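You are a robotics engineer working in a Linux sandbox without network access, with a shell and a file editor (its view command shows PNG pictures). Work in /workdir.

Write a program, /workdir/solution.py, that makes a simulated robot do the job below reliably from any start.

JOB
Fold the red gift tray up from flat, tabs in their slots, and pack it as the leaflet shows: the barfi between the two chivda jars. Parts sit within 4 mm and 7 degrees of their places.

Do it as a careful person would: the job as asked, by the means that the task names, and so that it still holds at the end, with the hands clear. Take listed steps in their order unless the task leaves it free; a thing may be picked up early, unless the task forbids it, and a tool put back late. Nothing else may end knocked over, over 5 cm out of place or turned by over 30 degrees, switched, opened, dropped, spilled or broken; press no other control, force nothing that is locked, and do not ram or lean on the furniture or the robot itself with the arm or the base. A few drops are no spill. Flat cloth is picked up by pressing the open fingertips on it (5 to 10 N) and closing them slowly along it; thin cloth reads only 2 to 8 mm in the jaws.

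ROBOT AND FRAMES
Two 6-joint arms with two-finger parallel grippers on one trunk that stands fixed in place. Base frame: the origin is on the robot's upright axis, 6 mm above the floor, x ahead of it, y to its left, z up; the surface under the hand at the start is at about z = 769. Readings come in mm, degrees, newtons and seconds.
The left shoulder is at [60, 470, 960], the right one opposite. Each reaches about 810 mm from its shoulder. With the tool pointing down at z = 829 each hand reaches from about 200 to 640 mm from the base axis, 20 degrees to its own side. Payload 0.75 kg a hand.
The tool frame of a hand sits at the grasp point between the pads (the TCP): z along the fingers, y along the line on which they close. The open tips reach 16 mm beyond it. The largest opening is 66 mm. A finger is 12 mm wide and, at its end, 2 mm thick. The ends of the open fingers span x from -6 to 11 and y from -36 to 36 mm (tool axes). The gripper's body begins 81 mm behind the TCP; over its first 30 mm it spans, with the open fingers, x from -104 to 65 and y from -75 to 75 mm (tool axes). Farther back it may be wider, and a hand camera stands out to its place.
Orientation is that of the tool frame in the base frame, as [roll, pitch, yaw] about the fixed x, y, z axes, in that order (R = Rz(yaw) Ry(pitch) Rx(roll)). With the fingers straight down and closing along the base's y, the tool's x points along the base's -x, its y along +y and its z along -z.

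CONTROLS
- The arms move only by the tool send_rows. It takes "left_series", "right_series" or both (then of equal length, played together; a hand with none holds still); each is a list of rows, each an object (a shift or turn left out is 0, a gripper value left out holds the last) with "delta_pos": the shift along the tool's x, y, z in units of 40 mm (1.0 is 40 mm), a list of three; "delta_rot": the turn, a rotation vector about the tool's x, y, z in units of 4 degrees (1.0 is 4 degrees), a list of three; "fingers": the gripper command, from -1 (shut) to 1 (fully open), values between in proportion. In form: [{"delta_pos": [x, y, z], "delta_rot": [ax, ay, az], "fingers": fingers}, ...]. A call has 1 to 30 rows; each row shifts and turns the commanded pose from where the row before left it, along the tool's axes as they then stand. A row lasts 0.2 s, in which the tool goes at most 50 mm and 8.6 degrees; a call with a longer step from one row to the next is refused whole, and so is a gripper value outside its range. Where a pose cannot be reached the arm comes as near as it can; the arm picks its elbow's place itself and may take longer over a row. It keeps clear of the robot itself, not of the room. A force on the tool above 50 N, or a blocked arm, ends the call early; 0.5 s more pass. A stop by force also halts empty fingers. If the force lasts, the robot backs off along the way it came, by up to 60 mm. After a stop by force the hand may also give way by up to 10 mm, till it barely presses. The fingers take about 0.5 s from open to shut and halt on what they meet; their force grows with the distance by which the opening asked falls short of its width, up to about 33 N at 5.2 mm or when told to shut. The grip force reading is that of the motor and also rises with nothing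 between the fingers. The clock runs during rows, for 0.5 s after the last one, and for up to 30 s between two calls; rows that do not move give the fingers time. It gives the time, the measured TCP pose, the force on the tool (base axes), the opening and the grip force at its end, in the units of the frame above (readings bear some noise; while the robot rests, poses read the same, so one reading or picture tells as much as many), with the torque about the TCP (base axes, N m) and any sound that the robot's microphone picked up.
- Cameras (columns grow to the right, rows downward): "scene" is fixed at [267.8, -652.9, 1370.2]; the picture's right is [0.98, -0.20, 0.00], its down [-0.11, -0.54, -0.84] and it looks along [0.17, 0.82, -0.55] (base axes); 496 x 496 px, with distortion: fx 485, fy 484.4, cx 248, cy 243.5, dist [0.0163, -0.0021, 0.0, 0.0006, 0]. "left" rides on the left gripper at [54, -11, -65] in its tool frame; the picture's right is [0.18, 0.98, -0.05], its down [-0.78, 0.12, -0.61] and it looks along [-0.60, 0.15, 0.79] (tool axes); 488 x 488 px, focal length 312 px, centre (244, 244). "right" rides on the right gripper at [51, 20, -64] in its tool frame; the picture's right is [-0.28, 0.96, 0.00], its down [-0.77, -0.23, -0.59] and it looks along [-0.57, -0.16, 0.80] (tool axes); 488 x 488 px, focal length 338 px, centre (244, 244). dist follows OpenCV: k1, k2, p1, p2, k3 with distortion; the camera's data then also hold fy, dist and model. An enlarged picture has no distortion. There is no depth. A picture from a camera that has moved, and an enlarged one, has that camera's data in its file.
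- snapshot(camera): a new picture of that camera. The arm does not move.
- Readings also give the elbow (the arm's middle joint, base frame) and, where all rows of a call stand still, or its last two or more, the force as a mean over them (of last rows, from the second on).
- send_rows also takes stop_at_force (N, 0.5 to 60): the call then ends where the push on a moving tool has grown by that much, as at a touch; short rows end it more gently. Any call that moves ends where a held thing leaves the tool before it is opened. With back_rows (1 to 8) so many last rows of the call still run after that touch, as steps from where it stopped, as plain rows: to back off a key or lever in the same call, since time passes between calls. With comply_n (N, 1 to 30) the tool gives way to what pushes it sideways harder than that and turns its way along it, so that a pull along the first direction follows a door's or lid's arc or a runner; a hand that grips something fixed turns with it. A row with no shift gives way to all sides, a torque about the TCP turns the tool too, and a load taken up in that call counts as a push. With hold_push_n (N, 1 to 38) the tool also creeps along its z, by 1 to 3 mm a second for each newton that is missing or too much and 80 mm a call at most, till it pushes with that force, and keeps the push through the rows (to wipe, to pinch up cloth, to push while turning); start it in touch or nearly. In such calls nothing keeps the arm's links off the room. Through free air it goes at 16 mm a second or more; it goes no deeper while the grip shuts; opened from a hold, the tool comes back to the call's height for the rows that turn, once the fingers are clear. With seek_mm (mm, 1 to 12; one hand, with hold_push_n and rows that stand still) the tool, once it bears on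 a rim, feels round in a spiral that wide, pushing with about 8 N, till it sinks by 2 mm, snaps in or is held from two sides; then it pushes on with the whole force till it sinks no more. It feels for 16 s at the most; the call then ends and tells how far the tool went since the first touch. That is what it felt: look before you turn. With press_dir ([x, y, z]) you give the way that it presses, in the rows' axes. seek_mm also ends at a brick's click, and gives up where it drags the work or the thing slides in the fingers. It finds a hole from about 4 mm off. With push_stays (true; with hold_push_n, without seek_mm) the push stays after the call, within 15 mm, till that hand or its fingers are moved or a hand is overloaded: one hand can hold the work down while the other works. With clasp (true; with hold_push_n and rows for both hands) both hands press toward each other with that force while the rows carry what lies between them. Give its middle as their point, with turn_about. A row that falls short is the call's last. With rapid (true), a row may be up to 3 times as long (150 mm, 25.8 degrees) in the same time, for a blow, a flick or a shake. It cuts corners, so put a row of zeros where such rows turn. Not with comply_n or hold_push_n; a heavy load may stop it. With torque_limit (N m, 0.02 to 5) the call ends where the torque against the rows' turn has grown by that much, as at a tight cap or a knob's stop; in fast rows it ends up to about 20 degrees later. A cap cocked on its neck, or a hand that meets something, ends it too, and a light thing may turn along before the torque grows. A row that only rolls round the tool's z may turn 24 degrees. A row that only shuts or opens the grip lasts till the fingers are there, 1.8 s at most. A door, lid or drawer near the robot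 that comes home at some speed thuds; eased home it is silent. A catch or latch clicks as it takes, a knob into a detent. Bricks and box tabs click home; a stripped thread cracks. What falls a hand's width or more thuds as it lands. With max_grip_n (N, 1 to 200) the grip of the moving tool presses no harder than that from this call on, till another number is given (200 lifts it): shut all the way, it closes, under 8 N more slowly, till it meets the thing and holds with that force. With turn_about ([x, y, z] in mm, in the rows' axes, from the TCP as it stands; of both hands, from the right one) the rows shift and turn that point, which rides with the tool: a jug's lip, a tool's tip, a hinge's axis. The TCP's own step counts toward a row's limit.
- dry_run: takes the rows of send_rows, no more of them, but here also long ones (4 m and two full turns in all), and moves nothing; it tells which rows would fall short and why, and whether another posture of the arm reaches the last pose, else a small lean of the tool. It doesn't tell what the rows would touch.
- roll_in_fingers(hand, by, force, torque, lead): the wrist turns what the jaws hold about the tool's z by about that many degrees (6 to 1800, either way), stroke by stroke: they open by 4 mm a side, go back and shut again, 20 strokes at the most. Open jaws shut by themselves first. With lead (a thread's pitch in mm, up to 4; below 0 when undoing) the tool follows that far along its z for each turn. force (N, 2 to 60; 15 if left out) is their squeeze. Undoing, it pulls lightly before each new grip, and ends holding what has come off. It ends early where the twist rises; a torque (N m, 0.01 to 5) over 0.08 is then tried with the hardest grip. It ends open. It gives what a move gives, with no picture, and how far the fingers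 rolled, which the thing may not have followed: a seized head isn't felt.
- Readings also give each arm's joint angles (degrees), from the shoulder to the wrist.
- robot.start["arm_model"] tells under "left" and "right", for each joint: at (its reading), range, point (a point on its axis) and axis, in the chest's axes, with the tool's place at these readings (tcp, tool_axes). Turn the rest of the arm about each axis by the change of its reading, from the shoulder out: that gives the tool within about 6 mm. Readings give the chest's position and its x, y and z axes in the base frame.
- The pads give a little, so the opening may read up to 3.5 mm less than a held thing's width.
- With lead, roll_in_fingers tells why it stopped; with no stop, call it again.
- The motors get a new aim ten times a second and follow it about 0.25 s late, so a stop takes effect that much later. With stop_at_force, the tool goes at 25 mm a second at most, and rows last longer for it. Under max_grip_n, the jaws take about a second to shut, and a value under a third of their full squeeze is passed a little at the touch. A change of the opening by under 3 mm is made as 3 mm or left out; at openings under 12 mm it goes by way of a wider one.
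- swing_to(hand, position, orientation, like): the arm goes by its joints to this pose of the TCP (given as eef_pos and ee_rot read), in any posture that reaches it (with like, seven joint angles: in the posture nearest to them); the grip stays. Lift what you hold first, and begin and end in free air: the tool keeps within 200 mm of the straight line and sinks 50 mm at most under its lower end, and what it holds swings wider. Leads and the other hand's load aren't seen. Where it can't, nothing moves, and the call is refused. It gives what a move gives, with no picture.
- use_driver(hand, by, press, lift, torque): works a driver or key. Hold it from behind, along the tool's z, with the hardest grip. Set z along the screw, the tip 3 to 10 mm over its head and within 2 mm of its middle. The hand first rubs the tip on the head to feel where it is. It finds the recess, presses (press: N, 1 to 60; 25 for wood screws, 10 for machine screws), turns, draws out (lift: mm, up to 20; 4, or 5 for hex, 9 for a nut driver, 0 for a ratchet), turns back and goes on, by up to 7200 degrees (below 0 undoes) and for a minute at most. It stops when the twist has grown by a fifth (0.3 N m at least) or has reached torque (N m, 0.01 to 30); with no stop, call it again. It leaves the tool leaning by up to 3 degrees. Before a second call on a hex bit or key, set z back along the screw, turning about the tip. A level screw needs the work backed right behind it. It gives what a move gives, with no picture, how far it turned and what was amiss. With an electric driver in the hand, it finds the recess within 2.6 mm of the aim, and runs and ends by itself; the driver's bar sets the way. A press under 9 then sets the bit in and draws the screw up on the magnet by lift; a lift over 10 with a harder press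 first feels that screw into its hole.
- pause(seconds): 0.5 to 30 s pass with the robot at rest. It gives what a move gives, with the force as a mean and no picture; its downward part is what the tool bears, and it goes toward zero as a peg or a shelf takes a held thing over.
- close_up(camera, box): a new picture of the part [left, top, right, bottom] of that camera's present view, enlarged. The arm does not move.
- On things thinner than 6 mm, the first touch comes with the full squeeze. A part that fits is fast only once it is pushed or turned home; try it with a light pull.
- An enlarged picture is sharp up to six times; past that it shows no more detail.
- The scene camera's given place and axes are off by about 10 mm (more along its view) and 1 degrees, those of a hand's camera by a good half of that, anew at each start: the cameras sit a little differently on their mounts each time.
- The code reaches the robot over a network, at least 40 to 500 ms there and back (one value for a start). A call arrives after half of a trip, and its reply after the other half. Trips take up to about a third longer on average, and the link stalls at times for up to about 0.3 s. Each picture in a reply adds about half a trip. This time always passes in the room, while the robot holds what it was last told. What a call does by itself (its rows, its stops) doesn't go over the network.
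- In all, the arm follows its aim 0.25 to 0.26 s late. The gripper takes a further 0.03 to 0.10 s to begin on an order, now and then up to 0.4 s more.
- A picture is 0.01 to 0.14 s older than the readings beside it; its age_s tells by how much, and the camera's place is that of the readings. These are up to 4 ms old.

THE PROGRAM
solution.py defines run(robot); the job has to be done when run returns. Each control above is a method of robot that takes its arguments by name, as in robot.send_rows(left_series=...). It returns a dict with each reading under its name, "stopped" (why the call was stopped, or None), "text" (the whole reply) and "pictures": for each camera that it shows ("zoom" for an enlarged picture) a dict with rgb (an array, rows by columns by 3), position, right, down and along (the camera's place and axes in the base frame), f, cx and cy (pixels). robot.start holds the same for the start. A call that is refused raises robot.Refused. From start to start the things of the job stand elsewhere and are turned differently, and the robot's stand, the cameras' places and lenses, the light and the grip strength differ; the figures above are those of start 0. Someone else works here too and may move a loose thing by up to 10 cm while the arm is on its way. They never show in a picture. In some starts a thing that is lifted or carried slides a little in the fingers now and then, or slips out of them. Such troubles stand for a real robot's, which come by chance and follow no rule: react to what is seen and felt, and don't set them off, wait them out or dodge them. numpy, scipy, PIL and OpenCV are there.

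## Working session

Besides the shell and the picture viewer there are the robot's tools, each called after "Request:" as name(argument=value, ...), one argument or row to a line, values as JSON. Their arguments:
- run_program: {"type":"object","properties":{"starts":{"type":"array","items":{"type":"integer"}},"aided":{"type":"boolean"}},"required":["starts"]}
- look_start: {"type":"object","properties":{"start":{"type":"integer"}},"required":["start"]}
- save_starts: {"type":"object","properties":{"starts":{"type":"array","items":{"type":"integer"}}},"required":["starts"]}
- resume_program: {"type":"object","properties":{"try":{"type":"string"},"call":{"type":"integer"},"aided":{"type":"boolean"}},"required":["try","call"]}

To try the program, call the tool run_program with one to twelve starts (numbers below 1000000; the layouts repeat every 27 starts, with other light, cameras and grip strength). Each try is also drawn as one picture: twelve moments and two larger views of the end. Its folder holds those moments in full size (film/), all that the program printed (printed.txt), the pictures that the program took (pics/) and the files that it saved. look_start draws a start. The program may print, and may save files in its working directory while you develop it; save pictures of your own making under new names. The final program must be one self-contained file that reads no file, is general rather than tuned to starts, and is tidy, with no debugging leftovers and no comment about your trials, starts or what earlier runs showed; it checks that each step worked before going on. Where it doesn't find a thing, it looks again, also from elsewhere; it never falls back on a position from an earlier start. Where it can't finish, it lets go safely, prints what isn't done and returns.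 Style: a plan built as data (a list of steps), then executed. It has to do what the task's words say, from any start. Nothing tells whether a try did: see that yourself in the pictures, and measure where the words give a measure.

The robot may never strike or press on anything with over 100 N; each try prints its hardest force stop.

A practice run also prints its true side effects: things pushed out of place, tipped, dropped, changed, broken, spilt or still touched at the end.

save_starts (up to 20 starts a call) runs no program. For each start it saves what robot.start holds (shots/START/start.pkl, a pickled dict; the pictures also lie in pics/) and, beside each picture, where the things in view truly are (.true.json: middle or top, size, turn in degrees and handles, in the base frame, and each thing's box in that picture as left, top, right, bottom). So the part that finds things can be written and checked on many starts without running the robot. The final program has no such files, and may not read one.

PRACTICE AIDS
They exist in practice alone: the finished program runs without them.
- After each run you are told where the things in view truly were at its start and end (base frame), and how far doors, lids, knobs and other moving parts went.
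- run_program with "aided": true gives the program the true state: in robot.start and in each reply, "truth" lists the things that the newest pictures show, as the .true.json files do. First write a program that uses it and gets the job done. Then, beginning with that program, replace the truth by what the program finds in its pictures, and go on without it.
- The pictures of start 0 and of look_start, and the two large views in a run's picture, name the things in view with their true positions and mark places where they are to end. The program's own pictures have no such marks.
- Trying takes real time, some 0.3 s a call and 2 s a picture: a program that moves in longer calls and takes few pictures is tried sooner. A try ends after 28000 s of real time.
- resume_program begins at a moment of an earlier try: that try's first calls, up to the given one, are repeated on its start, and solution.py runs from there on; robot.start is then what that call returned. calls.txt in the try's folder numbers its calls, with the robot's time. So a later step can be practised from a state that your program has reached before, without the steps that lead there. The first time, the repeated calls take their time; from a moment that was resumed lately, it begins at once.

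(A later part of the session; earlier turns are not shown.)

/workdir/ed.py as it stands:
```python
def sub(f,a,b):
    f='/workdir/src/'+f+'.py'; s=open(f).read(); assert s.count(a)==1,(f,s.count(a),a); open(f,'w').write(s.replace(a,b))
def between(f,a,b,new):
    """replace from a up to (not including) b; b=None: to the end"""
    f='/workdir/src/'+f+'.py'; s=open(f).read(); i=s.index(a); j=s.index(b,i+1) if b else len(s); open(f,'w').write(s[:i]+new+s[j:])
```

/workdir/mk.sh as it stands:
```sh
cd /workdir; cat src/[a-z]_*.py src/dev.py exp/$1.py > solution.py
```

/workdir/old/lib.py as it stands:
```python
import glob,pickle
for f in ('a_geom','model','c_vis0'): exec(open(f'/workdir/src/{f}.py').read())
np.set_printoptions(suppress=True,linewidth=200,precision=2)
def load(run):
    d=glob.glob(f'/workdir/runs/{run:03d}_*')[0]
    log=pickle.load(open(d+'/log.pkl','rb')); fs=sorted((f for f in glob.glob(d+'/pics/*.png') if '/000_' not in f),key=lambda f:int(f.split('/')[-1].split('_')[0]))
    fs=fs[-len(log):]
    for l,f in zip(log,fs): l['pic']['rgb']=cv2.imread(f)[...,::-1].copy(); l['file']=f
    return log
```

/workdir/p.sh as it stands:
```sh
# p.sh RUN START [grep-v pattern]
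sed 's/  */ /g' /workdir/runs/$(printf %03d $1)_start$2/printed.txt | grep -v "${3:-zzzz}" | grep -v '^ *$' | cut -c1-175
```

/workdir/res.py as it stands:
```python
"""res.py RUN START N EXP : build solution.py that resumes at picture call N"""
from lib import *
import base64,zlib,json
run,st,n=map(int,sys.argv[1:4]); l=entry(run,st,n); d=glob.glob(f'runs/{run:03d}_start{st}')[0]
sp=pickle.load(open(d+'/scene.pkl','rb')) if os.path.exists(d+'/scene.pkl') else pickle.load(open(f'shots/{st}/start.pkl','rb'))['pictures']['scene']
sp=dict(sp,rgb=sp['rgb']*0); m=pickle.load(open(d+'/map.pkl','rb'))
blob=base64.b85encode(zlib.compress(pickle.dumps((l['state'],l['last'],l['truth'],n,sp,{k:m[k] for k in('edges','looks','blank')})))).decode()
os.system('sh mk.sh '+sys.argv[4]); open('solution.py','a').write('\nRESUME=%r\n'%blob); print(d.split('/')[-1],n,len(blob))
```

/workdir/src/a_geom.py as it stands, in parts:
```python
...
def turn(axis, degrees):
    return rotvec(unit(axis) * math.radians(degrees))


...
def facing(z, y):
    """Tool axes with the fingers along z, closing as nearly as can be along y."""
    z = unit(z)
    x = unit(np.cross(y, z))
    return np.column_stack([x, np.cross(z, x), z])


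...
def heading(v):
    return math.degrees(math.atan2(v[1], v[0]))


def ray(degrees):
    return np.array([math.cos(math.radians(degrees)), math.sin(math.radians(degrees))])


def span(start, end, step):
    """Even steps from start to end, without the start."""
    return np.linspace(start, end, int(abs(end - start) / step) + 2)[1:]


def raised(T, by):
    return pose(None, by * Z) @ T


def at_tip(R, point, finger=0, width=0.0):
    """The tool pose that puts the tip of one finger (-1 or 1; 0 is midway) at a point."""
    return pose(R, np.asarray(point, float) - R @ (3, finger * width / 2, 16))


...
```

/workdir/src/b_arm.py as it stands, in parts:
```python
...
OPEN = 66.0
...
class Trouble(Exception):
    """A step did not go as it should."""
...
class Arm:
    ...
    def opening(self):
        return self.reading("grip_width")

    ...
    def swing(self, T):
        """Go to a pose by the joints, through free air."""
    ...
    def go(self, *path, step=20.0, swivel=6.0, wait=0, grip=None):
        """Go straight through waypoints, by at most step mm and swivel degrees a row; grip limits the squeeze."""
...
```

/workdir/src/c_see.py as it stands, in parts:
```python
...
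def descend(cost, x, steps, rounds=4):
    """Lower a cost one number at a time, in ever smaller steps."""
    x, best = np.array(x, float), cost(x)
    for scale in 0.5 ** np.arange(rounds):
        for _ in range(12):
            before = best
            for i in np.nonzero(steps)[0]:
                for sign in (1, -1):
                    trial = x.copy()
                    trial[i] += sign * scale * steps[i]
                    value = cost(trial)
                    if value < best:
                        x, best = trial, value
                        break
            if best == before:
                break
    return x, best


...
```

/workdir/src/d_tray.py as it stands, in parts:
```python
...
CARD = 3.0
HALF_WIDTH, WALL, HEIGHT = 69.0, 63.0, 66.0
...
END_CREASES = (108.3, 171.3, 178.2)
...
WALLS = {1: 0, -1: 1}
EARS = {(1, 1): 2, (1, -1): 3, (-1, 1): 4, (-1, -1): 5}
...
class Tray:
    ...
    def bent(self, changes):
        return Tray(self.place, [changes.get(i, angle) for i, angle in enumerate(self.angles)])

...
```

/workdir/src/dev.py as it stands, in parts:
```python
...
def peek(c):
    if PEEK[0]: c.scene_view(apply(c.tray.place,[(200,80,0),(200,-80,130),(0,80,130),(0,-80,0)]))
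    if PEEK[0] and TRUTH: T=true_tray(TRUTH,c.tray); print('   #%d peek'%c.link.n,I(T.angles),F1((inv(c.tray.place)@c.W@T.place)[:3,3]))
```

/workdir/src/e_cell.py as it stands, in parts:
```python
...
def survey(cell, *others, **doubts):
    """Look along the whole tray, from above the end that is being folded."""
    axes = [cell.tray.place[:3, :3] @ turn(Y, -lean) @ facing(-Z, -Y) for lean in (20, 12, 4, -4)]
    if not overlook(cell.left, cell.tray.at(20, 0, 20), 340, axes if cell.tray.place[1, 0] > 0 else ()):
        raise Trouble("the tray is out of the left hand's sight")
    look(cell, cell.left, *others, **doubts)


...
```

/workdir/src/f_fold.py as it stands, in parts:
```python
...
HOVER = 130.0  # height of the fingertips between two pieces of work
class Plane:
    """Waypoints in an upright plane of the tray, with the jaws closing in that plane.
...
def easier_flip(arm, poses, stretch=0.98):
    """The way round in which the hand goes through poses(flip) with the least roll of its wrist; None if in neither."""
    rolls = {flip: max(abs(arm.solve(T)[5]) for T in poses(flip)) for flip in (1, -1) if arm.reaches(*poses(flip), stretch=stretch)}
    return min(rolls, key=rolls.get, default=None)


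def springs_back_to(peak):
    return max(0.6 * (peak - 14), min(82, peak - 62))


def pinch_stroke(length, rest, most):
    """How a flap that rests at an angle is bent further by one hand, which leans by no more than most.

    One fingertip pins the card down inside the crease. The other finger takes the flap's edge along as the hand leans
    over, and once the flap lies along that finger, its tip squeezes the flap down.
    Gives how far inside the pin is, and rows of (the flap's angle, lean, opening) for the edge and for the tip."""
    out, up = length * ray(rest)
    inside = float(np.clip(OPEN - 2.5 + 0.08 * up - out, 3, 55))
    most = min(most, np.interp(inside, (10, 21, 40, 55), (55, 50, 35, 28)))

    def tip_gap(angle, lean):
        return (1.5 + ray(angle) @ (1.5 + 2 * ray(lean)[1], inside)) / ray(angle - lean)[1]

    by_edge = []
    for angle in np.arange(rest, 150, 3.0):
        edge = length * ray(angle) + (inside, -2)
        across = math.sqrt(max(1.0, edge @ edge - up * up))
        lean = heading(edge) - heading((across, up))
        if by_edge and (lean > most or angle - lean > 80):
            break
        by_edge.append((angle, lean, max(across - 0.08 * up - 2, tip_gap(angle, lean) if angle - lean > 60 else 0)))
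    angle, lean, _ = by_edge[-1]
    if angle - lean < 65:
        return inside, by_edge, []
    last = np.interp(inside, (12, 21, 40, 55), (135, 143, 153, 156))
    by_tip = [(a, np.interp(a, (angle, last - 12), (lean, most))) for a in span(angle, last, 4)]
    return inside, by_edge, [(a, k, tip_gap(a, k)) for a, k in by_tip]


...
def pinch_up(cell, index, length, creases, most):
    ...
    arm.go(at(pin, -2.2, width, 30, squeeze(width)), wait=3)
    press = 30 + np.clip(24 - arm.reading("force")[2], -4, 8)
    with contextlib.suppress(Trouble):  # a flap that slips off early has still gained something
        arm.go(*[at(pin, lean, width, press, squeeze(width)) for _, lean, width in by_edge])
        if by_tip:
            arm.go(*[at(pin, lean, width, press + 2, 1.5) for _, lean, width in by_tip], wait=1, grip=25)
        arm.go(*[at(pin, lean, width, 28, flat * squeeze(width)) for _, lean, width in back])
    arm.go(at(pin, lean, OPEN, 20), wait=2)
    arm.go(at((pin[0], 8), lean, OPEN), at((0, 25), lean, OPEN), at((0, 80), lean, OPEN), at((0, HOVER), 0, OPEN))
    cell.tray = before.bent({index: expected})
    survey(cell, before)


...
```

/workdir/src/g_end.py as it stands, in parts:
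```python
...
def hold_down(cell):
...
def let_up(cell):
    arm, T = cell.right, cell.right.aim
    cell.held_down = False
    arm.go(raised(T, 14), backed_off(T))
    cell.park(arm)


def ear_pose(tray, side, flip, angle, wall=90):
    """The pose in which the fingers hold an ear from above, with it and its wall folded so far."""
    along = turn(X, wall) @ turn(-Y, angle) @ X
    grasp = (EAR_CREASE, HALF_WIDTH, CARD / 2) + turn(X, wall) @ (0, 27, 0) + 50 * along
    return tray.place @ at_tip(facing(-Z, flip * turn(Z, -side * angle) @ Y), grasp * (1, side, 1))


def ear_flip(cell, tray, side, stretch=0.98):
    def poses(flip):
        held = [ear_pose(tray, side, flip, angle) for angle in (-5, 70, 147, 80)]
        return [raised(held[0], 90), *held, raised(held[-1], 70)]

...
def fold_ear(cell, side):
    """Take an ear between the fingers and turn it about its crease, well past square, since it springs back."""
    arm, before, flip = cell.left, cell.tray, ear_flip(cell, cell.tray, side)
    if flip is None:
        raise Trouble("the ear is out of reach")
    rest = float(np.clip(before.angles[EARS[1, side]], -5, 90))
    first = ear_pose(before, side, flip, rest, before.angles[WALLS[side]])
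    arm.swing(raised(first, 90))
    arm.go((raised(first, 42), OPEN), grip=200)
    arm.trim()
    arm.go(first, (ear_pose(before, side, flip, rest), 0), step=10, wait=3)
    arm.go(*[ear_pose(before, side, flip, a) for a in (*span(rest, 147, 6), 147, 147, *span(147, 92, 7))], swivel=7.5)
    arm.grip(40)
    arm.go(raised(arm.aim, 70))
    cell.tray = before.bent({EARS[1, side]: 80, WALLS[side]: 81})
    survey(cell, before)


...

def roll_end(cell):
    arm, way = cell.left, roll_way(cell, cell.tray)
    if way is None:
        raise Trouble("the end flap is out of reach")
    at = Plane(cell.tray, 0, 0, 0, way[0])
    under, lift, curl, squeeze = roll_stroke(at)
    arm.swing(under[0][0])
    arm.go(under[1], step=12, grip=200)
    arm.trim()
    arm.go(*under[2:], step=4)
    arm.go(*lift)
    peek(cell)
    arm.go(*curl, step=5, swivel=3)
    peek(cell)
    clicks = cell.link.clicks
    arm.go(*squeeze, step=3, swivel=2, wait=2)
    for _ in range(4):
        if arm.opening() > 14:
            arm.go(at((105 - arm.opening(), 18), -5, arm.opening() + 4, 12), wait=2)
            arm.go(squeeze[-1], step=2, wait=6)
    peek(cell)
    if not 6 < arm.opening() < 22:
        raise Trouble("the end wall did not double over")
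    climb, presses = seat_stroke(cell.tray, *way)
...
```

Request:
resume_program(
  try="057_start9",
  call=185,
  aided=true,
)

```text
start 9: the program ran to its end; ended at 376 s after 27 calls; force stops 1, the hardest at 52 N; side effects: gift right side is still touched; gift left side is still touched; gift left inner is still touched; picture: runs/061_start9/film.png
truly, at the start (base frame, mm): gift tray middle [536.0, 257.0, 791.0], turned -90.0 degrees; barfi pack middle [571.0, -112.0, 816.0], turned 95.0 degrees; chivda jar middle [398.0, -152.0, 826.0], turned 54.0 degrees; chivda jar middle [492.0, -140.0, 826.0], turned -45.0 degrees; gift tray right front ear middle [436.0, 122.0, 791.0], turned to 0.0 degrees (shut 90.0, open 0.0); snack board middle [476.0, -141.0, 795.0], turned -74.0 degrees; gift tray front wall middle [435.0, 258.0, 791.0], turned to 0.0 degrees (shut 90.0, open 0.0); gift tray right outer wall middle [535.0, 117.0, 791.0], turned to 0.0 degrees (shut 90.0, open 0.0); gift tray right wall top middle [535.0, 83.0, 791.0], turned to 0.0 degrees (shut 90.0, open 0.0); gift tray right inner wall middle [535.0, 48.0, 791.0], turned to 0.0 degrees (shut 90.0, open 0.0); gift tray left front ear middle [437.0, 394.0, 791.0], turned to 0.0 degrees (shut 90.0, open 0.0); gift tray right back ear middle [635.0, 121.0, 791.0], turned to 0.0 degrees (shut 90.0, open 0.0); gift tray back wall middle [636.0, 257.0, 791.0], turned to 0.0 degrees (shut 90.0, open 0.0); gift tray left outer wall middle [536.0, 397.0, 791.0], turned to 0.0 degrees (shut 90.0, open 0.0); gift tray left wall top middle [536.0, 432.0, 791.0], turned to 0.0 degrees (shut 90.0, open 0.0); kitchen roll middle [710.0, -314.0, 905.0], turned -81.0 degrees
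truly, at the end (base frame, mm): gift tray middle [451.0, 223.0, 791.0], turned -90.0 degrees; barfi pack middle [571.0, -112.0, 816.0], turned 95.0 degrees; chivda jar middle [398.0, -152.0, 826.0], turned 54.0 degrees; chivda jar middle [492.0, -140.0, 826.0], turned -45.0 degrees; gift tray left wall top middle [451.0, 329.0, 858.0], turned to 3.9 degrees (shut 90.0, open 0.0); gift tray left inner wall middle [451.0, 300.0, 849.0], turned to 106.1 degrees (shut 90.0, open 0.0); gift tray right outer wall middle [451.0, 83.0, 791.0], turned to -0.0 degrees (shut 90.0, open 0.0); gift tray left outer wall middle [451.0, 331.0, 823.0], turned to 92.3 degrees (shut 90.0, open 0.0); gift tray right wall top middle [451.0, 49.0, 791.0], turned to 0.1 degrees (shut 90.0, open 0.0); gift tray left back ear middle [496.0, 322.0, 826.0], turned to 102.4 degrees (shut 90.0, open 0.0); gift tray left front ear middle [407.0, 320.0, 826.0], turned to 105.0 degrees (shut 90.0, open 0.0); gift tray right back ear middle [525.0, 87.0, 821.0], turned to 0.5 degrees (shut 90.0, open 0.0); gift tray right front ear middle [372.0, 88.0, 820.0], turned to -9.4 degrees (shut 90.0, open 0.0); gift tray right inner wall middle [451.0, 14.0, 791.0], turned to -0.0 degrees (shut 90.0, open 0.0); gift tray back wall middle [526.0, 223.0, 822.0], turned to 80.0 degrees (shut 90.0, open 0.0); gift tray front wall middle [377.0, 224.0, 823.0], turned to 81.2 degrees (shut 90.0, open 0.0)
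truly, parts that move: gift tray right front ear turns from 90 (shut) to 0 (open) degrees: 0 at the start, -9.5 to 0 on the way, -9.4 at the end; gift tray front wall turns from 90 (shut) to 0 (open) degrees: 0 at the start, 0 to 81.2 on the way, 81.2 at the end; gift tray right outer wall turns from 90 (shut) to 0 (open) degrees: 0 at the start, 0 to 0.5 on the way, -0 at the end; gift tray right wall top turns from 90 (shut) to 0 (open) degrees: 0 at the start, 0 to 0.1 on the way, 0.1 at the end; gift tray right inner wall turns from 90 (shut) to 0 (open) degrees: 0 at the start, 0 to 0 on the way, -0 at the end; gift tray left front ear turns from 90 (shut) to 0 (open) degrees: 0 at the start, 0 to 113.6 on the way, 105 at the end; gift tray right back ear turns from 90 (shut) to 0 (open) degrees: 0 at the start, 0 to 0.5 on the way, 0.5 at the end; gift tray back wall turns from 90 (shut) to 0 (open) degrees: 0 at the start, 0 to 80 on the way, 80 at the end
```

```bash
cd /workdir && sh p.sh 61 9 '^('
```

```text
 #190 l trial tips 63.4 -2.0 79.2 / 108.1 -1.5 30.9 err 1.8 -1.6 0.2 F 2 -1 5 w 65.8 0.1
 #191 peek 73 74 108 109 -9 0 95 28 45 0 0 0 -0.7 0.8 0.0
 #192 l trial tips 79.7 -1.0 80.6 / 124.2 -0.2 31.9 err -1.5 -0.6 0.7 F 0 -6 0 w 66.0 0.7
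 #193 peek 73 74 87 87 -9 0 82 29 55 0 0 0 -0.7 0.8 0.0
 #194 l trial tips 85.7 -0.8 74.3 / 129.7 -1.3 25.2 err -7.7 -1.0 5.9 F -4 -4 10 w 66.0 1.4
 #195 peek 73 74 85 85 -9 0 76 29 70 0 0 0 -0.7 0.8 0.0
 #196 l trial tips 85.8 -0.7 73.6 / 129.1 -1.2 23.8 err -17.2 -1.0 10.3 F -9 0 13 w 66.0 1.4
 #197 peek 73 74 85 85 -9 0 76 26 74 0 0 0 -0.7 0.8 0.0
 #198 l trial tips 85.4 -0.8 72.6 / 123.9 -1.1 28.9 err -7.0 -0.9 10.6 F 0 -3 7 w 58.3 4.2
 #199 peek 73 74 87 86 -9 0 78 23 77 0 0 0 -0.7 0.8 0.0
 #200 l trial tips 73.6 -0.8 68.5 / 111.6 -0.7 24.5 err -11.1 -0.7 10.5 F -2 4 17 w 58.1 7.3
 #201 peek 75 75 103 101 -9 0 88 21 78 0 0 0 -0.7 0.8 0.0
 #202 l trial tips 68.7 -0.9 66.0 / 107.7 -1.7 29.1 err -10.8 -1.3 14.9 F -1 7 11 w 53.7 6.5
 #203 peek 77 77 111 108 -9 0 92 20 80 0 0 0 -0.7 0.8 0.0
 #204 l trial tips 67.5 -2.1 64.3 / 105.6 -3.3 38.3 err -10.8 -2.5 21.4 F 2 13 18 w 46.2 9.3
 #205 peek 78 78 114 111 -9 0 94 17 83 0 0 0 -0.7 0.8 0.0
 #206 l trial tips 68.0 -3.6 63.5 / 104.8 -4.8 42.1 err -9.3 -3.9 23.5 F 5 11 27 w 42.5 27.7
 #207 peek 79 78 112 110 -9 0 94 13 89 0 0 0 -0.8 -0.2 0.0
 #208 l trial tips 68.4 -4.8 62.6 / 104.4 -6.0 45.2 err -9.8 -5.0 26.4 F 5 11 30 w 40.0 27.1
 #209 peek 80 79 111 109 -9 0 94 14 91 0 0 0 -1.8 -1.2 0.0
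 #210 l trial tips 69.1 -7.8 61.3 / 103.9 -8.6 50.9 err -12.1 -7.5 32.7 F 6 18 44 w 36.3 27.3
 #211 peek 81 80 109 106 -9 0 93 12 96 0 0 0 -1.9 -3.2 0.0
 STOPPED stopped in row 3 (left hand): the force on the tool passed its limit at 52 N (the readings are from after the stop); the commanded pose is now the measured one
 #212 l trial tips 71.2 -9.1 60.7 / 103.9 -9.8 52.5 err 0.0 0.0 0.0 F -1 -6 4 w 33.7 25.4
FAIL Trouble('the left hand was stopped: stopped in row 3 (left hand): the force on the tool passed its limit at 52 N (the readings are from after the stop); the commanded pos
```

```bash
cd /workdir && python3 - <<'E'
from ed import *
sub('f_fold','''    return max(0.6 * (peak - 14), min(82, peak - 62))''','''    return 0.6 * (min(peak, 146) - 12)''')
sub('f_fold','''    arm.go(at((pin[0], 8), lean, OPEN), at((0, 25), lean, OPEN), at((0, 80), lean, OPEN), at((0, HOVER), 0, OPEN))''',
'''    free = np.clip(length * ray(expected - 15)[0] + 10 - OPEN * ray(lean)[0], pin[0], 0)
    arm.go(at((pin[0], 8), lean, OPEN), at((free, 25), lean, OPEN), at((free, 80), lean, OPEN), at((0, HOVER), 0, OPEN))''')
sub('g_end','''def ear_pose(''','''def wall_arc(tray, side, flip, angle):
    """The pose in which the side of the shut fingers lies on a long wall that is folded so far."""
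    out, up = (HALF_WIDTH + 5.5, CARD / 2) + 50 * ray(angle) + CARD / 2 * ray(angle - 90)
    return tray.place @ at_tip(facing(-Z, flip * X), (-10, side * out, up))


def wall_flip(cell, tray, side, stretch=0.98):
    def poses(flip):
        return [raised(wall_arc(tray, side, flip, 55), 70), *(wall_arc(tray, side, flip, angle) for angle in (55, 160))]

    return easier_flip(cell.left, poses, stretch)


def set_wall(cell, side):
    """Press a long wall right down onto the floor of the tray, so that it springs back to about square."""
    arm, before, flip = cell.left, cell.tray, wall_flip(cell, cell.tray, side)
    if flip is None:
        raise Trouble("the long wall is out of reach")

    def at(angle, press=0.0):
        return wall_arc(before, side, flip, angle), 0, -press * Z

    arm.swing(raised(at(55)[0], 70))
    arm.go((raised(at(55)[0], 35), 0), at(55), step=12, grip=200)
    arm.go(*map(at, span(55, 145, 6)), at(150, 15), at(154, 30), wait=2)
    peek(cell)
    arm.go(at(150, 10), *map(at, span(150, 70, 7)), raised(at(65)[0], 70))
    cell.tray = before.bent({WALLS[side]: 85, EARS[1, side]: -20, EARS[-1, side]: -20})
    survey(cell, before)


def ear_pose(''')
sub('g_end','[EARS[1, side]], -5, 90))','[EARS[1, side]], -15, 90))')
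sub('g_end','for angle in (-5, 70, 147, 80)]','for angle in (-15, 70, 147, 80)]')
E
cat > exp/e7.py <<'E'
def trial(c):
    hold_down(c)
    for side in (1,-1): set_wall(c,side)
    VERB[0]=0
    for side in (1,-1): fold_ear(c,side)
    VERB[0]=1
    roll_end(c); let_up(c); survey(c)
E
python3 res.py 57 9 161 e7
```

```text
057_start9 161 59095
```

Request:
resume_program(
  try="057_start9",
  call=161,
  aided=true,
)

```text
start 9: the program ran to its end; ended at 313 s after 12 calls; force stops 0; side effects: gift right side is still touched; picture: runs/062_start9/film.png
truly, at the start (base frame, mm): gift tray middle [536.0, 257.0, 791.0], turned -90.0 degrees; barfi pack middle [571.0, -112.0, 816.0], turned 95.0 degrees; chivda jar middle [398.0, -152.0, 826.0], turned 54.0 degrees; chivda jar middle [492.0, -140.0, 826.0], turned -45.0 degrees; gift tray right front ear middle [436.0, 122.0, 791.0], turned to 0.0 degrees (shut 90.0, open 0.0); snack board middle [476.0, -141.0, 795.0], turned -74.0 degrees; gift tray front wall middle [435.0, 258.0, 791.0], turned to 0.0 degrees (shut 90.0, open 0.0); gift tray right outer wall middle [535.0, 117.0, 791.0], turned to 0.0 degrees (shut 90.0, open 0.0); gift tray right wall top middle [535.0, 83.0, 791.0], turned to 0.0 degrees (shut 90.0, open 0.0); gift tray right inner wall middle [535.0, 48.0, 791.0], turned to 0.0 degrees (shut 90.0, open 0.0); gift tray left front ear middle [437.0, 394.0, 791.0], turned to 0.0 degrees (shut 90.0, open 0.0); gift tray right back ear middle [635.0, 121.0, 791.0], turned to 0.0 degrees (shut 90.0, open 0.0); gift tray back wall middle [636.0, 257.0, 791.0], turned to 0.0 degrees (shut 90.0, open 0.0); gift tray left outer wall middle [536.0, 397.0, 791.0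], turned to 0.0 degrees (shut 90.0, open 0.0); gift tray left wall top middle [536.0, 432.0, 791.0], turned to 0.0 degrees (shut 90.0, open 0.0); kitchen roll middle [710.0, -314.0, 905.0], turned -81.0 degrees
truly, at the end (base frame, mm): gift tray middle [468.0, 216.0, 791.0], turned -97.0 degrees; barfi pack middle [571.0, -112.0, 816.0], turned 95.0 degrees; chivda jar middle [398.0, -152.0, 826.0], turned 54.0 degrees; chivda jar middle [492.0, -140.0, 826.0], turned -45.0 degrees; gift tray right outer wall middle [449.0, 77.0, 791.0], turned to 0.0 degrees (shut 90.0, open 0.0); gift tray right wall top middle [445.0, 43.0, 791.0], turned to 0.2 degrees (shut 90.0, open 0.0); gift tray right front ear middle [369.0, 92.0, 819.0], turned to -12.2 degrees (shut 90.0, open 0.0); gift tray right back ear middle [524.0, 71.0, 821.0], turned to 0.5 degrees (shut 90.0, open 0.0); gift tray right inner wall middle [441.0, 9.0, 791.0], turned to 0.1 degrees (shut 90.0, open 0.0); gift tray front wall middle [392.0, 226.0, 822.0], turned to 77.3 degrees (shut 90.0, open 0.0); gift tray back wall middle [542.0, 206.0, 822.0], turned to 78.2 degrees (shut 90.0, open 0.0); snack board middle [476.0, -141.0, 795.0], turned -74.0 degrees; gift tray left outer wall middle [486.0, 355.0, 791.0], turned to -0.1 degrees (shut 90.0, open 0.0); gift tray left front ear middle [405.0, 361.0, 820.0], turned to -9.4 degrees (shut 90.0, open 0.0); gift tray left back ear middle [560.0, 341.0, 821.0], turned to 0.3 degrees (shut 90.0, open 0.0); gift tray left wall top middle [490.0, 389.0, 791.0], turned to 0.0 degrees (shut 90.0, open 0.0)
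truly, parts that move: gift tray right front ear turns from 90 (shut) to 0 (open) degrees: 0 at the start, -27.4 to 0 on the way, -12.2 at the end; gift tray front wall turns from 90 (shut) to 0 (open) degrees: 0 at the start, 0 to 117 on the way, 77.3 at the end; gift tray right outer wall turns from 90 (shut) to 0 (open) degrees: 0 at the start, 0 to 0.1 on the way, 0 at the end; gift tray right wall top turns from 90 (shut) to 0 (open) degrees: 0 at the start, 0 to 0.2 on the way, 0.2 at the end; gift tray right inner wall turns from 90 (shut) to 0 (open) degrees: 0 at the start, 0 to 0.1 on the way, 0.1 at the end; gift tray left front ear turns from 90 (shut) to 0 (open) degrees: 0 at the start, -9.5 to 0 on the way, -9.4 at the end; gift tray right back ear turns from 90 (shut) to 0 (open) degrees: 0 at the start, 0 to 0.5 on the way, 0.5 at the end; gift tray back wall turns from 90 (shut) to 0 (open) degrees: 0 at the start, 0 to 78.4 on the way, 78.2 at the end
```

```bash
cd /workdir && sh p.sh 62 9 '^('
```

```text
 #163 r hold_down tips -123.1 -27.0 19.9 / -122.8 22.9 19.9 err -0.9 -2.0 -0.6 F -16 11 3 w 49.9 0.0
 #164 r hold_down tips -122.7 -25.2 7.5 / -122.9 24.4 6.7 err -0.6 -0.2 0.7 F -8 8 9 w 49.7 0.1
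 #165 r hold_down tips -122.7 -24.7 8.1 / -123.4 24.6 6.4 err -0.7 0.4 0.9 F 3 -1 29 w 49.3 0.0
 #167 l set_wall tips -10.1 103.6 41.4 / -10.1 103.6 41.4 err -0.1 -0.8 -0.2 F 0 -2 3 w 0.0 22.9
 #168 l set_wall tips -9.9 53.6 1.2 / -9.9 53.6 1.2 err -0.6 22.4 -23.8 F 0 8 11 w 0.0 23.5
 #169 peek 117 78 -9 0 -27 0 0 0 13 0 0 0 -11.9 -22.5 0.0
 #170 l set_wall tips -9.8 96.2 116.4 / -9.8 96.2 116.4 err 0.2 -0.7 0.2 F 1 0 -5 w 0.0 23.0
 #171 l grip tips -43.4 96.1 118.0 / 22.6 96.6 117.7 err -0.3 -0.5 1.7 F -1 -3 -4 w 66.0 0.0
#173 t313 look l at 476 208 82 | 78 78 -10 0 -13 2 -1 0 15 -2 0 2 | ex 0.98 || err -0.2 -0.7 0.0 -0.4 | 77 78 -9 0 -12 0 0 0 13 0 0 0
FAIL Trouble('the long wall is out of reach') [('trial', 1322), ('set_wall', 1007)]
```

```bash
cd /workdir && python3 - <<'E'
from ed import *
between('g_end','def wall_arc(','def ear_pose(','''def wall_stroke(tray, side, flip):
    """The waypoints in which one fingertip takes a long wall over and presses it down, and those in which it lets it up."""
    plane = Plane(tray, -20, side * HALF_WIDTH, side * 90, flip)

    def at(angle, push=0.0, press=0.0, above=0.0):
        force = push * ray(angle + 90) - (0, press)
        return plane(54 * ray(angle) + 1.5 * ray(angle - 90) + (-50, 1.5 + above), 0, 50, np.linalg.norm(force), 0, heading(force))

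    over = [at(angle, np.interp(angle, (75, 130), (0, 5))) for angle in span(60, 144, 6)]
    return [at(60, above=70), at(60), *over, at(150, 5, 12), at(154, 5, 26)], [at(150, 5, 5), *over[::-1], at(60, above=70)]


def wall_flip(cell, tray, side, stretch=0.98):
    return easier_flip(cell.left, lambda flip: [point[0] for point in wall_stroke(tray, side, flip)[0][::3]], stretch)


def set_wall(cell, side):
    """Press a long wall right down, so that it springs back to about square."""
    arm, before, flip = cell.left, cell.tray, wall_flip(cell, cell.tray, side)
    if flip is None:
        raise Trouble("the long wall is out of reach")
    down, up = wall_stroke(before, side, flip)
    arm.swing(down[0][0])
    for i in range(1,len(down),4):
        arm.go(*down[i:i+4], wait=1, grip=200)
        peek(cell)
    arm.go(*up)
    cell.tray = before.bent({WALLS[side]: 85, EARS[1, side]: -20, EARS[-1, side]: -20})
    survey(cell, before)


''')
E
python3 res.py 57 9 161 e7
```

```text
057_start9 161 59095
```

Request:
resume_program(
  try="057_start9",
  call=161,
  aided=true,
)

```text
start 9: the program ran to its end; ended at 332 s after 31 calls; force stops 1, the hardest at 50 N; side effects: none; picture: runs/063_start9/film.png
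truly, at the start (base frame, mm): gift tray middle [536.0, 257.0, 791.0], turned -90.0 degrees; barfi pack middle [571.0, -112.0, 816.0], turned 95.0 degrees; chivda jar middle [398.0, -152.0, 826.0], turned 54.0 degrees; chivda jar middle [492.0, -140.0, 826.0], turned -45.0 degrees; gift tray right front ear middle [436.0, 122.0, 791.0], turned to 0.0 degrees (shut 90.0, open 0.0); snack board middle [476.0, -141.0, 795.0], turned -74.0 degrees; gift tray front wall middle [435.0, 258.0, 791.0], turned to 0.0 degrees (shut 90.0, open 0.0); gift tray right outer wall middle [535.0, 117.0, 791.0], turned to 0.0 degrees (shut 90.0, open 0.0); gift tray right wall top middle [535.0, 83.0, 791.0], turned to 0.0 degrees (shut 90.0, open 0.0); gift tray right inner wall middle [535.0, 48.0, 791.0], turned to 0.0 degrees (shut 90.0, open 0.0); gift tray left front ear middle [437.0, 394.0, 791.0], turned to 0.0 degrees (shut 90.0, open 0.0); gift tray right back ear middle [635.0, 121.0, 791.0], turned to 0.0 degrees (shut 90.0, open 0.0); gift tray back wall middle [636.0, 257.0, 791.0], turned to 0.0 degrees (shut 90.0, open 0.0); gift tray left outer wall middle [536.0, 397.0, 791.0], turned to 0.0 degrees (shut 90.0, open 0.0); gift tray left wall top middle [536.0, 432.0, 791.0], turned to 0.0 degrees (shut 90.0, open 0.0); kitchen roll middle [710.0, -314.0, 905.0], turned -81.0 degrees
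truly, at the end (base frame, mm): gift tray middle [467.0, 212.0, 791.0], turned -90.0 degrees; barfi pack middle [571.0, -112.0, 816.0], turned 95.0 degrees; chivda jar middle [398.0, -152.0, 826.0], turned 54.0 degrees; chivda jar middle [492.0, -140.0, 826.0], turned -45.0 degrees; gift tray right outer wall middle [466.0, 72.0, 791.0], turned to -0.0 degrees (shut 90.0, open 0.0); gift tray right wall top middle [466.0, 38.0, 791.0], turned to 0.3 degrees (shut 90.0, open 0.0); gift tray back wall middle [547.0, 212.0, 821.0], turned to 69.8 degrees (shut 90.0, open 0.0); gift tray right back ear middle [545.0, 76.0, 820.0], turned to 0.5 degrees (shut 90.0, open 0.0); gift tray right inner wall middle [465.0, 3.0, 791.0], turned to 0.0 degrees (shut 90.0, open 0.0); gift tray right front ear middle [385.0, 77.0, 820.0], turned to -9.4 degrees (shut 90.0, open 0.0); gift tray front wall middle [391.0, 213.0, 822.0], turned to 77.1 degrees (shut 90.0, open 0.0); gift tray left back ear middle [548.0, 348.0, 820.0], turned to 0.3 degrees (shut 90.0, open 0.0); gift tray left outer wall middle [468.0, 352.0, 791.0], turned to 0.4 degrees (shut 90.0, open 0.0); gift tray left front ear middle [388.0, 349.0, 820.0], turned to -9.4 degrees (shut 90.0, open 0.0); gift tray left wall top middle [469.0, 387.0, 792.0], turned to -0.1 degrees (shut 90.0, open 0.0); snack board middle [476.0, -141.0, 795.0], turned -74.0 degrees
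truly, parts that move: gift tray right front ear turns from 90 (shut) to 0 (open) degrees: 0 at the start, -9.5 to 0 on the way, -9.4 at the end; gift tray front wall turns from 90 (shut) to 0 (open) degrees: 0 at the start, 0 to 87.1 on the way, 77.1 at the end; gift tray right outer wall turns from 90 (shut) to 0 (open) degrees: 0 at the start, 0 to 0.1 on the way, -0 at the end; gift tray right wall top turns from 90 (shut) to 0 (open) degrees: 0 at the start, 0 to 0.3 on the way, 0.3 at the end; gift tray right inner wall turns from 90 (shut) to 0 (open) degrees: 0 at the start, 0 to 0 on the way, 0 at the end; gift tray left front ear turns from 90 (shut) to 0 (open) degrees: 0 at the start, -9.5 to 0 on the way, -9.4 at the end; gift tray right back ear turns from 90 (shut) to 0 (open) degrees: 0 at the start, 0 to 0.5 on the way, 0.5 at the end; gift tray back wall turns from 90 (shut) to 0 (open) degrees: 0 at the start, 0 to 86.8 on the way, 69.8 at the end
```

```bash
cd /workdir && sh p.sh 63 9 '^('
```

```text
 #163 r hold_down tips -123.1 -27.0 19.9 / -122.8 22.9 19.9 err -0.9 -2.0 -0.6 F -16 11 3 w 49.9 0.0
 #164 r hold_down tips -122.0 -24.1 7.4 / -122.3 25.5 6.7 err -0.0 0.8 0.6 F -5 6 10 w 49.7 0.1
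 #165 r hold_down tips -122.2 -23.8 7.9 / -123.0 25.7 6.4 err -0.3 1.3 0.8 F 13 -10 28 w 49.5 0.0
 #167 l set_wall tips -21.6 83.8 53.9 / -21.6 33.9 53.8 err -1.6 1.0 0.1 F 6 9 0 w 49.9 0.0
 #168 peek 76 78 -10 0 -10 0 0 0 12 0 0 0 -1.6 -1.7 0.0
 #169 l set_wall tips -23.8 70.7 55.0 / -26.2 20.5 54.7 err -5.1 8.8 -0.2 F 10 18 2 w 50.2 0.3
 #170 peek 85 78 -10 0 -10 0 0 0 12 0 0 0 -4.7 -5.6 0.0
 #171 l set_wall tips -32.8 53.0 51.9 / -36.7 3.0 52.3 err -14.8 11.3 3.8 F 9 23 8 w 50.2 0.4
 #172 peek 87 78 -9 0 -10 0 0 0 12 0 0 0 -13.9 -20.5 0.0
 #173 l set_wall tips -41.0 42.3 38.5 / -46.1 -7.7 38.9 err -23.4 16.5 4.2 F 9 26 9 w 50.2 0.1
 #174 peek 86 78 -9 0 -10 0 0 0 12 0 0 0 -21.1 -32.4 0.0
 #175 l set_wall tips -23.3 39.4 6.1 / -25.0 -10.0 3.9 err -4.5 18.0 -21.6 F -6 3 10 w 49.5 0.1
 #176 peek 83 78 -9 0 -10 0 0 0 12 0 0 0 -22.1 -35.4 0.0
 #177 l set_wall tips -21.7 97.8 117.3 / -21.4 47.9 117.1 err -1.5 0.5 -0.3 F 1 0 -5 w 49.9 0.0
 #178 l grip tips -22.5 105.5 118.8 / -22.1 39.5 118.6 err -2.2 0.2 1.2 F 0 -1 -4 w 66.0 0.1
#180 t316 look l at 473 201 86 | 95 61 -7 -4 -20 -5 15 0 24 -3 0 2 | ex 0.72 || err 0.6 13.7 0.0 -0.3 | 77 78 -9 0 -10 0 0 0 12 0 0 0
 #182 l set_wall tips -21.6 -36.7 63.8 / -21.4 -86.4 64.8 err -1.2 -3.4 10.6 F -7 -17 3 w 49.7 0.7
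 #183 peek 77 87 -9 0 -10 0 0 0 12 0 0 0 -0.5 -13.7 0.0
 #184 l set_wall tips -22.2 -15.2 62.3 / -20.6 -64.6 62.9 err -1.1 -2.9 7.6 F -8 -19 4 w 49.5 0.1
 #185 peek 77 79 -9 0 -10 0 0 0 12 0 0 0 -0.5 -13.7 0.0
 #186 l set_wall tips -18.5 -2.1 60.5 / -14.9 -51.5 61.4 err 4.0 -9.7 12.8 F -8 -22 6 w 49.5 0.0
 #187 peek 77 79 -9 0 -10 0 0 0 12 0 0 0 2.1 -6.6 0.0
 #188 l set_wall tips -13.6 5.1 53.5 / -8.9 -44.2 55.1 err 9.5 -18.1 20.0 F -4 -23 11 w 49.5 0.2
 #189 peek 77 79 -9 0 -10 0 0 0 12 0 0 0 5.7 0.7 0.0
 #190 l set_wall tips -3.5 31.3 6.2 / -1.5 -18.3 4.1 err 17.1 1.9 -21.5 F 1 -7 14 w 49.7 0.4
 #191 peek 77 78 -9 0 -9 0 1 0 13 0 0 0 7.4 4.8 0.0
 STOPPED stopped in row 20 (left hand): the force on the tool passed its limit at 50 N (the readings are from after the stop) (hand on the other arm); the commanded pose is no
 #192 l set_wall tips -16.7 -16.6 35.9 / -19.5 -65.7 30.4 err 0.0 0.0 0.0 F 0 -2 1 w 49.5 0.0
FAIL Trouble('the left hand was stopped: stopped in row 20 (left hand): the force on the tool passed its limit at 50 N (the readings are from after the stop) (hand on the othe
```

```bash
cd /workdir && python3 - <<'E'
from ed import *
between('g_end','def wall_stroke(','def ear_pose(','')
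sub('f_fold','(55, 50, 35, 28)','(55, 50, 35, 21)')
between('g_end','''    arm.go(*squeeze, step=3''','''    peek(cell)
    if not 6''','''    for _ in range(12):
        arm.go(follow(at, arm, 4), wait=2)
        arm.go(follow(at, arm, -OPEN), step=2, wait=8)
        peek(cell)
        if arm.opening() < 13:
            break
''')
sub('g_end','''def roll_end(cell):''','''def follow(at, arm, slack):
    """The waypoint in which the jaws, as wide as they are, sit evenly on the wedge that an end's two walls make."""
    width = min(arm.opening() + max(slack, 0), OPEN - 4)
    half = math.degrees(math.asin((width - 9) / 94))
    pose_b = at.frame @ at_tip(turn(X, -half) @ facing(-Z, at.flip * Y), (0, END_CREASES[0] + 2, 20), at.flip, width)
    return pose_b, max(0.0, width + min(slack, 0)), -12 * Z


def roll_end(cell):''')
E
cat > exp/e7.py <<'E'
def trial(c):
    roll_end(c); let_up(c); survey(c)
E
python3 res.py 57 9 185 e7
```

```text
057_start9 185 59894
```

Request:
resume_program(
  try="057_start9",
  call=185,
  aided=true,
)

```text
start 9: the program ran to its end; ended at 406 s after 42 calls; force stops 0; side effects: none; picture: runs/064_start9/film.png
truly, at the start (base frame, mm): gift tray middle [536.0, 257.0, 791.0], turned -90.0 degrees; barfi pack middle [571.0, -112.0, 816.0], turned 95.0 degrees; chivda jar middle [398.0, -152.0, 826.0], turned 54.0 degrees; chivda jar middle [492.0, -140.0, 826.0], turned -45.0 degrees; gift tray right front ear middle [436.0, 122.0, 791.0], turned to 0.0 degrees (shut 90.0, open 0.0); snack board middle [476.0, -141.0, 795.0], turned -74.0 degrees; gift tray front wall middle [435.0, 258.0, 791.0], turned to 0.0 degrees (shut 90.0, open 0.0); gift tray right outer wall middle [535.0, 117.0, 791.0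], turned to 0.0 degrees (shut 90.0, open 0.0); gift tray right wall top middle [535.0, 83.0, 791.0], turned to 0.0 degrees (shut 90.0, open 0.0); gift tray right inner wall middle [535.0, 48.0, 791.0], turned to 0.0 degrees (shut 90.0, open 0.0); gift tray left front ear middle [437.0, 394.0, 791.0], turned to 0.0 degrees (shut 90.0, open 0.0); gift tray right back ear middle [635.0, 121.0, 791.0], turned to 0.0 degrees (shut 90.0, open 0.0); gift tray back wall middle [636.0, 257.0, 791.0], turned to 0.0 degrees (shut 90.0, open 0.0); gift tray left outer wall middle [536.0, 397.0, 791.0], turned to 0.0 degrees (shut 90.0, open 0.0); gift tray left wall top middle [536.0, 432.0, 791.0], turned to 0.0 degrees (shut 90.0, open 0.0); kitchen roll middle [710.0, -314.0, 905.0], turned -81.0 degrees
truly, at the end (base frame, mm): gift tray middle [441.0, 221.0, 791.0], turned -88.0 degrees; barfi pack middle [571.0, -112.0, 816.0], turned 95.0 degrees; chivda jar middle [398.0, -152.0, 826.0], turned 54.0 degrees; chivda jar middle [492.0, -140.0, 826.0], turned -45.0 degrees; gift tray left wall top middle [437.0, 326.0, 854.0], turned to 93.1 degrees (shut 90.0, open 0.0); gift tray left inner wall middle [438.0, 323.0, 823.0], turned to 86.3 degrees (shut 90.0, open 0.0); gift tray left outer wall middle [437.0, 330.0, 823.0], turned to 89.6 degrees (shut 90.0, open 0.0); gift tray left front ear middle [398.0, 325.0, 823.0], turned to 89.6 degrees (shut 90.0, open 0.0); gift tray left back ear middle [477.0, 328.0, 823.0], turned to 89.6 degrees (shut 90.0, open 0.0); gift tray front wall middle [371.0, 219.0, 823.0], turned to 87.4 degrees (shut 90.0, open 0.0); gift tray back wall middle [512.0, 224.0, 823.0], turned to 87.4 degrees (shut 90.0, open 0.0); gift tray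 right front ear middle [371.0, 83.0, 821.0], turned to -9.4 degrees (shut 90.0, open 0.0); gift tray right back ear middle [516.0, 88.0, 821.0], turned to 0.5 degrees (shut 90.0, open 0.0); gift tray right outer wall middle [446.0, 81.0, 791.0], turned to -0.0 degrees (shut 90.0, open 0.0); gift tray right wall top middle [448.0, 46.0, 791.0], turned to 0.6 degrees (shut 90.0, open 0.0); gift tray right inner wall middle [449.0, 12.0, 792.0], turned to -0.0 degrees (shut 90.0, open 0.0)
truly, parts that move: gift tray right front ear turns from 90 (shut) to 0 (open) degrees: 0 at the start, -9.5 to 0 on the way, -9.4 at the end; gift tray front wall turns from 90 (shut) to 0 (open) degrees: 0 at the start, 0 to 87.4 on the way, 87.4 at the end; gift tray right outer wall turns from 90 (shut) to 0 (open) degrees: 0 at the start, 0 to 0.4 on the way, -0 at the end; gift tray right wall top turns from 90 (shut) to 0 (open) degrees: 0 at the start, 0 to 0.7 on the way, 0.6 at the end; gift tray right inner wall turns from 90 (shut) to 0 (open) degrees: 0 at the start, 0 to 0 on the way, -0 at the end; gift tray left front ear turns from 90 (shut) to 0 (open) degrees: 0 at the start, 0 to 95.5 on the way, 89.6 at the end; gift tray right back ear turns from 90 (shut) to 0 (open) degrees: 0 at the start, 0 to 0.5 on the way, 0.5 at the end; gift tray back wall turns from 90 (shut) to 0 (open) degrees: 0 at the start, 0 to 87.4 on the way, 87.4 at the end
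```

```bash
cd /workdir && sh p.sh 64 9 '^('
```

```text
 #187 l roll_end tips 254.4 0.4 14.6 / 254.4 0.4 14.6 err -0.6 0.4 0.5 F 1 -2 3 w 0.0 24.7
 #188 l roll_end tips 233.1 0.5 1.9 / 233.1 0.5 1.9 err 2.1 0.6 -1.0 F 4 -8 -5 w 0.0 25.4
 #189 l roll_end tips 132.6 -1.7 110.1 / 163.8 -1.4 76.3 err 3.2 -1.4 0.3 F 4 -8 -3 w 46.0 0.1
 #190 peek 74 74 79 79 -9 0 60 10 33 0 0 0 -0.7 0.8 1.0
 #191 l roll_end tips 67.0 -4.1 65.0 / 115.8 -4.5 31.5 err 5.3 -4.1 8.6 F 9 13 19 w 59.2 2.0
 #192 peek 73 74 95 96 -9 0 92 17 83 0 0 0 -0.8 -0.2 0.0
 #193 l roll_end tips 65.6 -5.1 60.5 / 118.0 -5.3 25.3 err 7.0 -4.9 5.5 F 4 -3 22 w 63.1 3.1
 #194 l roll_end tips 71.7 -5.0 55.0 / 107.3 -5.5 31.1 err 4.7 -4.9 5.7 F 3 1 23 w 42.9 29.6
 #195 peek 76 76 90 90 -9 0 90 13 106 0 0 0 -0.8 -0.2 0.0
 #196 l roll_end tips 67.5 -5.1 50.5 / 110.8 -6.0 31.4 err 0.3 -5.2 11.6 F 3 7 15 w 47.3 3.0
 #197 l roll_end tips 75.1 -5.3 46.5 / 107.5 -6.1 32.3 err 2.5 -5.3 9.9 F 3 2 14 w 35.4 29.3
 #198 peek 78 78 90 90 -9 0 90 22 111 0 0 0 -0.8 -0.2 0.0
 #199 l roll_end tips 71.2 -5.3 41.1 / 109.3 -5.8 28.0 err -1.4 -5.1 8.3 F 0 3 11 w 40.3 1.7
 #200 l roll_end tips 79.4 -5.5 38.2 / 107.3 -5.9 28.5 err 1.9 -5.3 6.7 F -1 -1 10 w 29.5 31.8
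 #201 peek 80 80 90 90 -9 0 90 32 115 0 0 0 -0.8 -0.2 0.0
 #202 l roll_end tips 75.8 -1.7 29.3 / 108.9 -2.0 20.4 err -1.8 -1.7 0.5 F 1 4 7 w 34.3 1.9
 #203 l roll_end tips 92.7 -1.7 23.8 / 107.2 -1.9 20.0 err 5.9 -1.8 -2.6 F 0 -1 6 w 15.0 32.2
 #204 peek 82 82 90 90 -9 0 90 49 123 0 0 0 -0.8 -0.2 0.0
 #205 l roll_end tips 89.8 3.1 15.1 / 109.5 3.0 13.1 err -1.3 2.9 -6.9 F 2 7 2 w 19.8 1.0
 #206 l roll_end tips 98.5 3.3 13.7 / 107.3 3.2 12.9 err 2.1 3.0 -7.8 F 0 -1 1 w 8.8 32.3
 #207 peek 83 83 90 90 -9 0 90 57 122 0 0 0 -0.8 -0.2 0.0
 #208 peek 83 83 90 90 -9 0 90 58 122 0 0 0 -0.8 -0.2 0.0
 #209 l roll_end tips 92.8 1.7 35.7 / 101.3 -42.2 78.4 err -1.6 1.7 0.6 F -11 -6 -6 w 61.8 1.0
 #210 peek 83 83 90 90 -9 0 90 59 120 0 1 0 -0.8 -0.2 0.0
 #211 l roll_end tips 92.4 3.0 37.4 / 100.6 -45.9 69.4 err -1.8 3.0 2.5 F -7 7 6 w 59.0 0.2
 #212 peek 83 83 90 90 -9 0 90 60 119 0 1 0 -0.8 -0.2 0.0
 #213 l roll_end tips 93.2 4.3 36.2 / 100.8 -46.2 68.7 err -0.5 3.3 1.6 F -7 5 22 w 60.5 5.1
 #214 peek 84 84 90 90 -9 0 90 73 107 0 1 0 -0.8 -0.2 0.0
 HEARD click, click
 #215 l roll_end tips 93.1 5.0 34.6 / 100.8 -45.9 67.0 err -0.3 3.7 0.0 F -9 -3 28 w 60.9 6.7
 #216 peek 86 86 90 90 -9 0 90 94 87 0 1 0 -0.8 -0.2 0.0
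 #217 l roll_end tips 93.0 5.9 33.8 / 101.0 -46.1 66.7 err -0.2 4.0 -0.5 F -12 -6 40 w 62.0 9.9
 #218 peek 87 87 90 90 -9 0 90 95 85 0 1 0 -0.8 -0.2 0.0
 #219 l roll_end tips 93.7 1.6 33.5 / 101.6 -40.5 74.2 err -1.1 2.5 -2.6 F 1 1 3 w 59.0 0.0
 #220 l roll_end tips 86.5 -1.8 40.0 / 94.2 -43.7 80.9 err 1.5 -0.7 -0.1 F 6 6 2 w 59.0 0.0
 #221 l rise tips 85.9 -1.7 110.2 / 93.8 -43.3 151.3 err 1.0 -0.5 0.2 F 1 0 -6 w 59.0 0.1
#223 t399 look l at 453 218 92 | 88 88 90 90 -11 0 90 90 90 -1 0 2 | ex 0.98 || err -0.7 -1.9 0.0 -0.3 | 87 87 90 90 -9 0 90 93 86 0 1 0
 #224 r let_up tips -158.2 -26.2 102.2 / -157.8 23.6 101.3 err -1.8 -1.2 -0.4 F 12 -13 -4 w 49.9 0.1
#227 t406 look l at 450 214 91 | 88 88 90 90 -11 0 91 90 90 -1 0 3 | ex 0.98 || err 0.1 -1.1 0.0 0.3 | 87 87 90 90 -9 0 90 93 86 0 1 0
```

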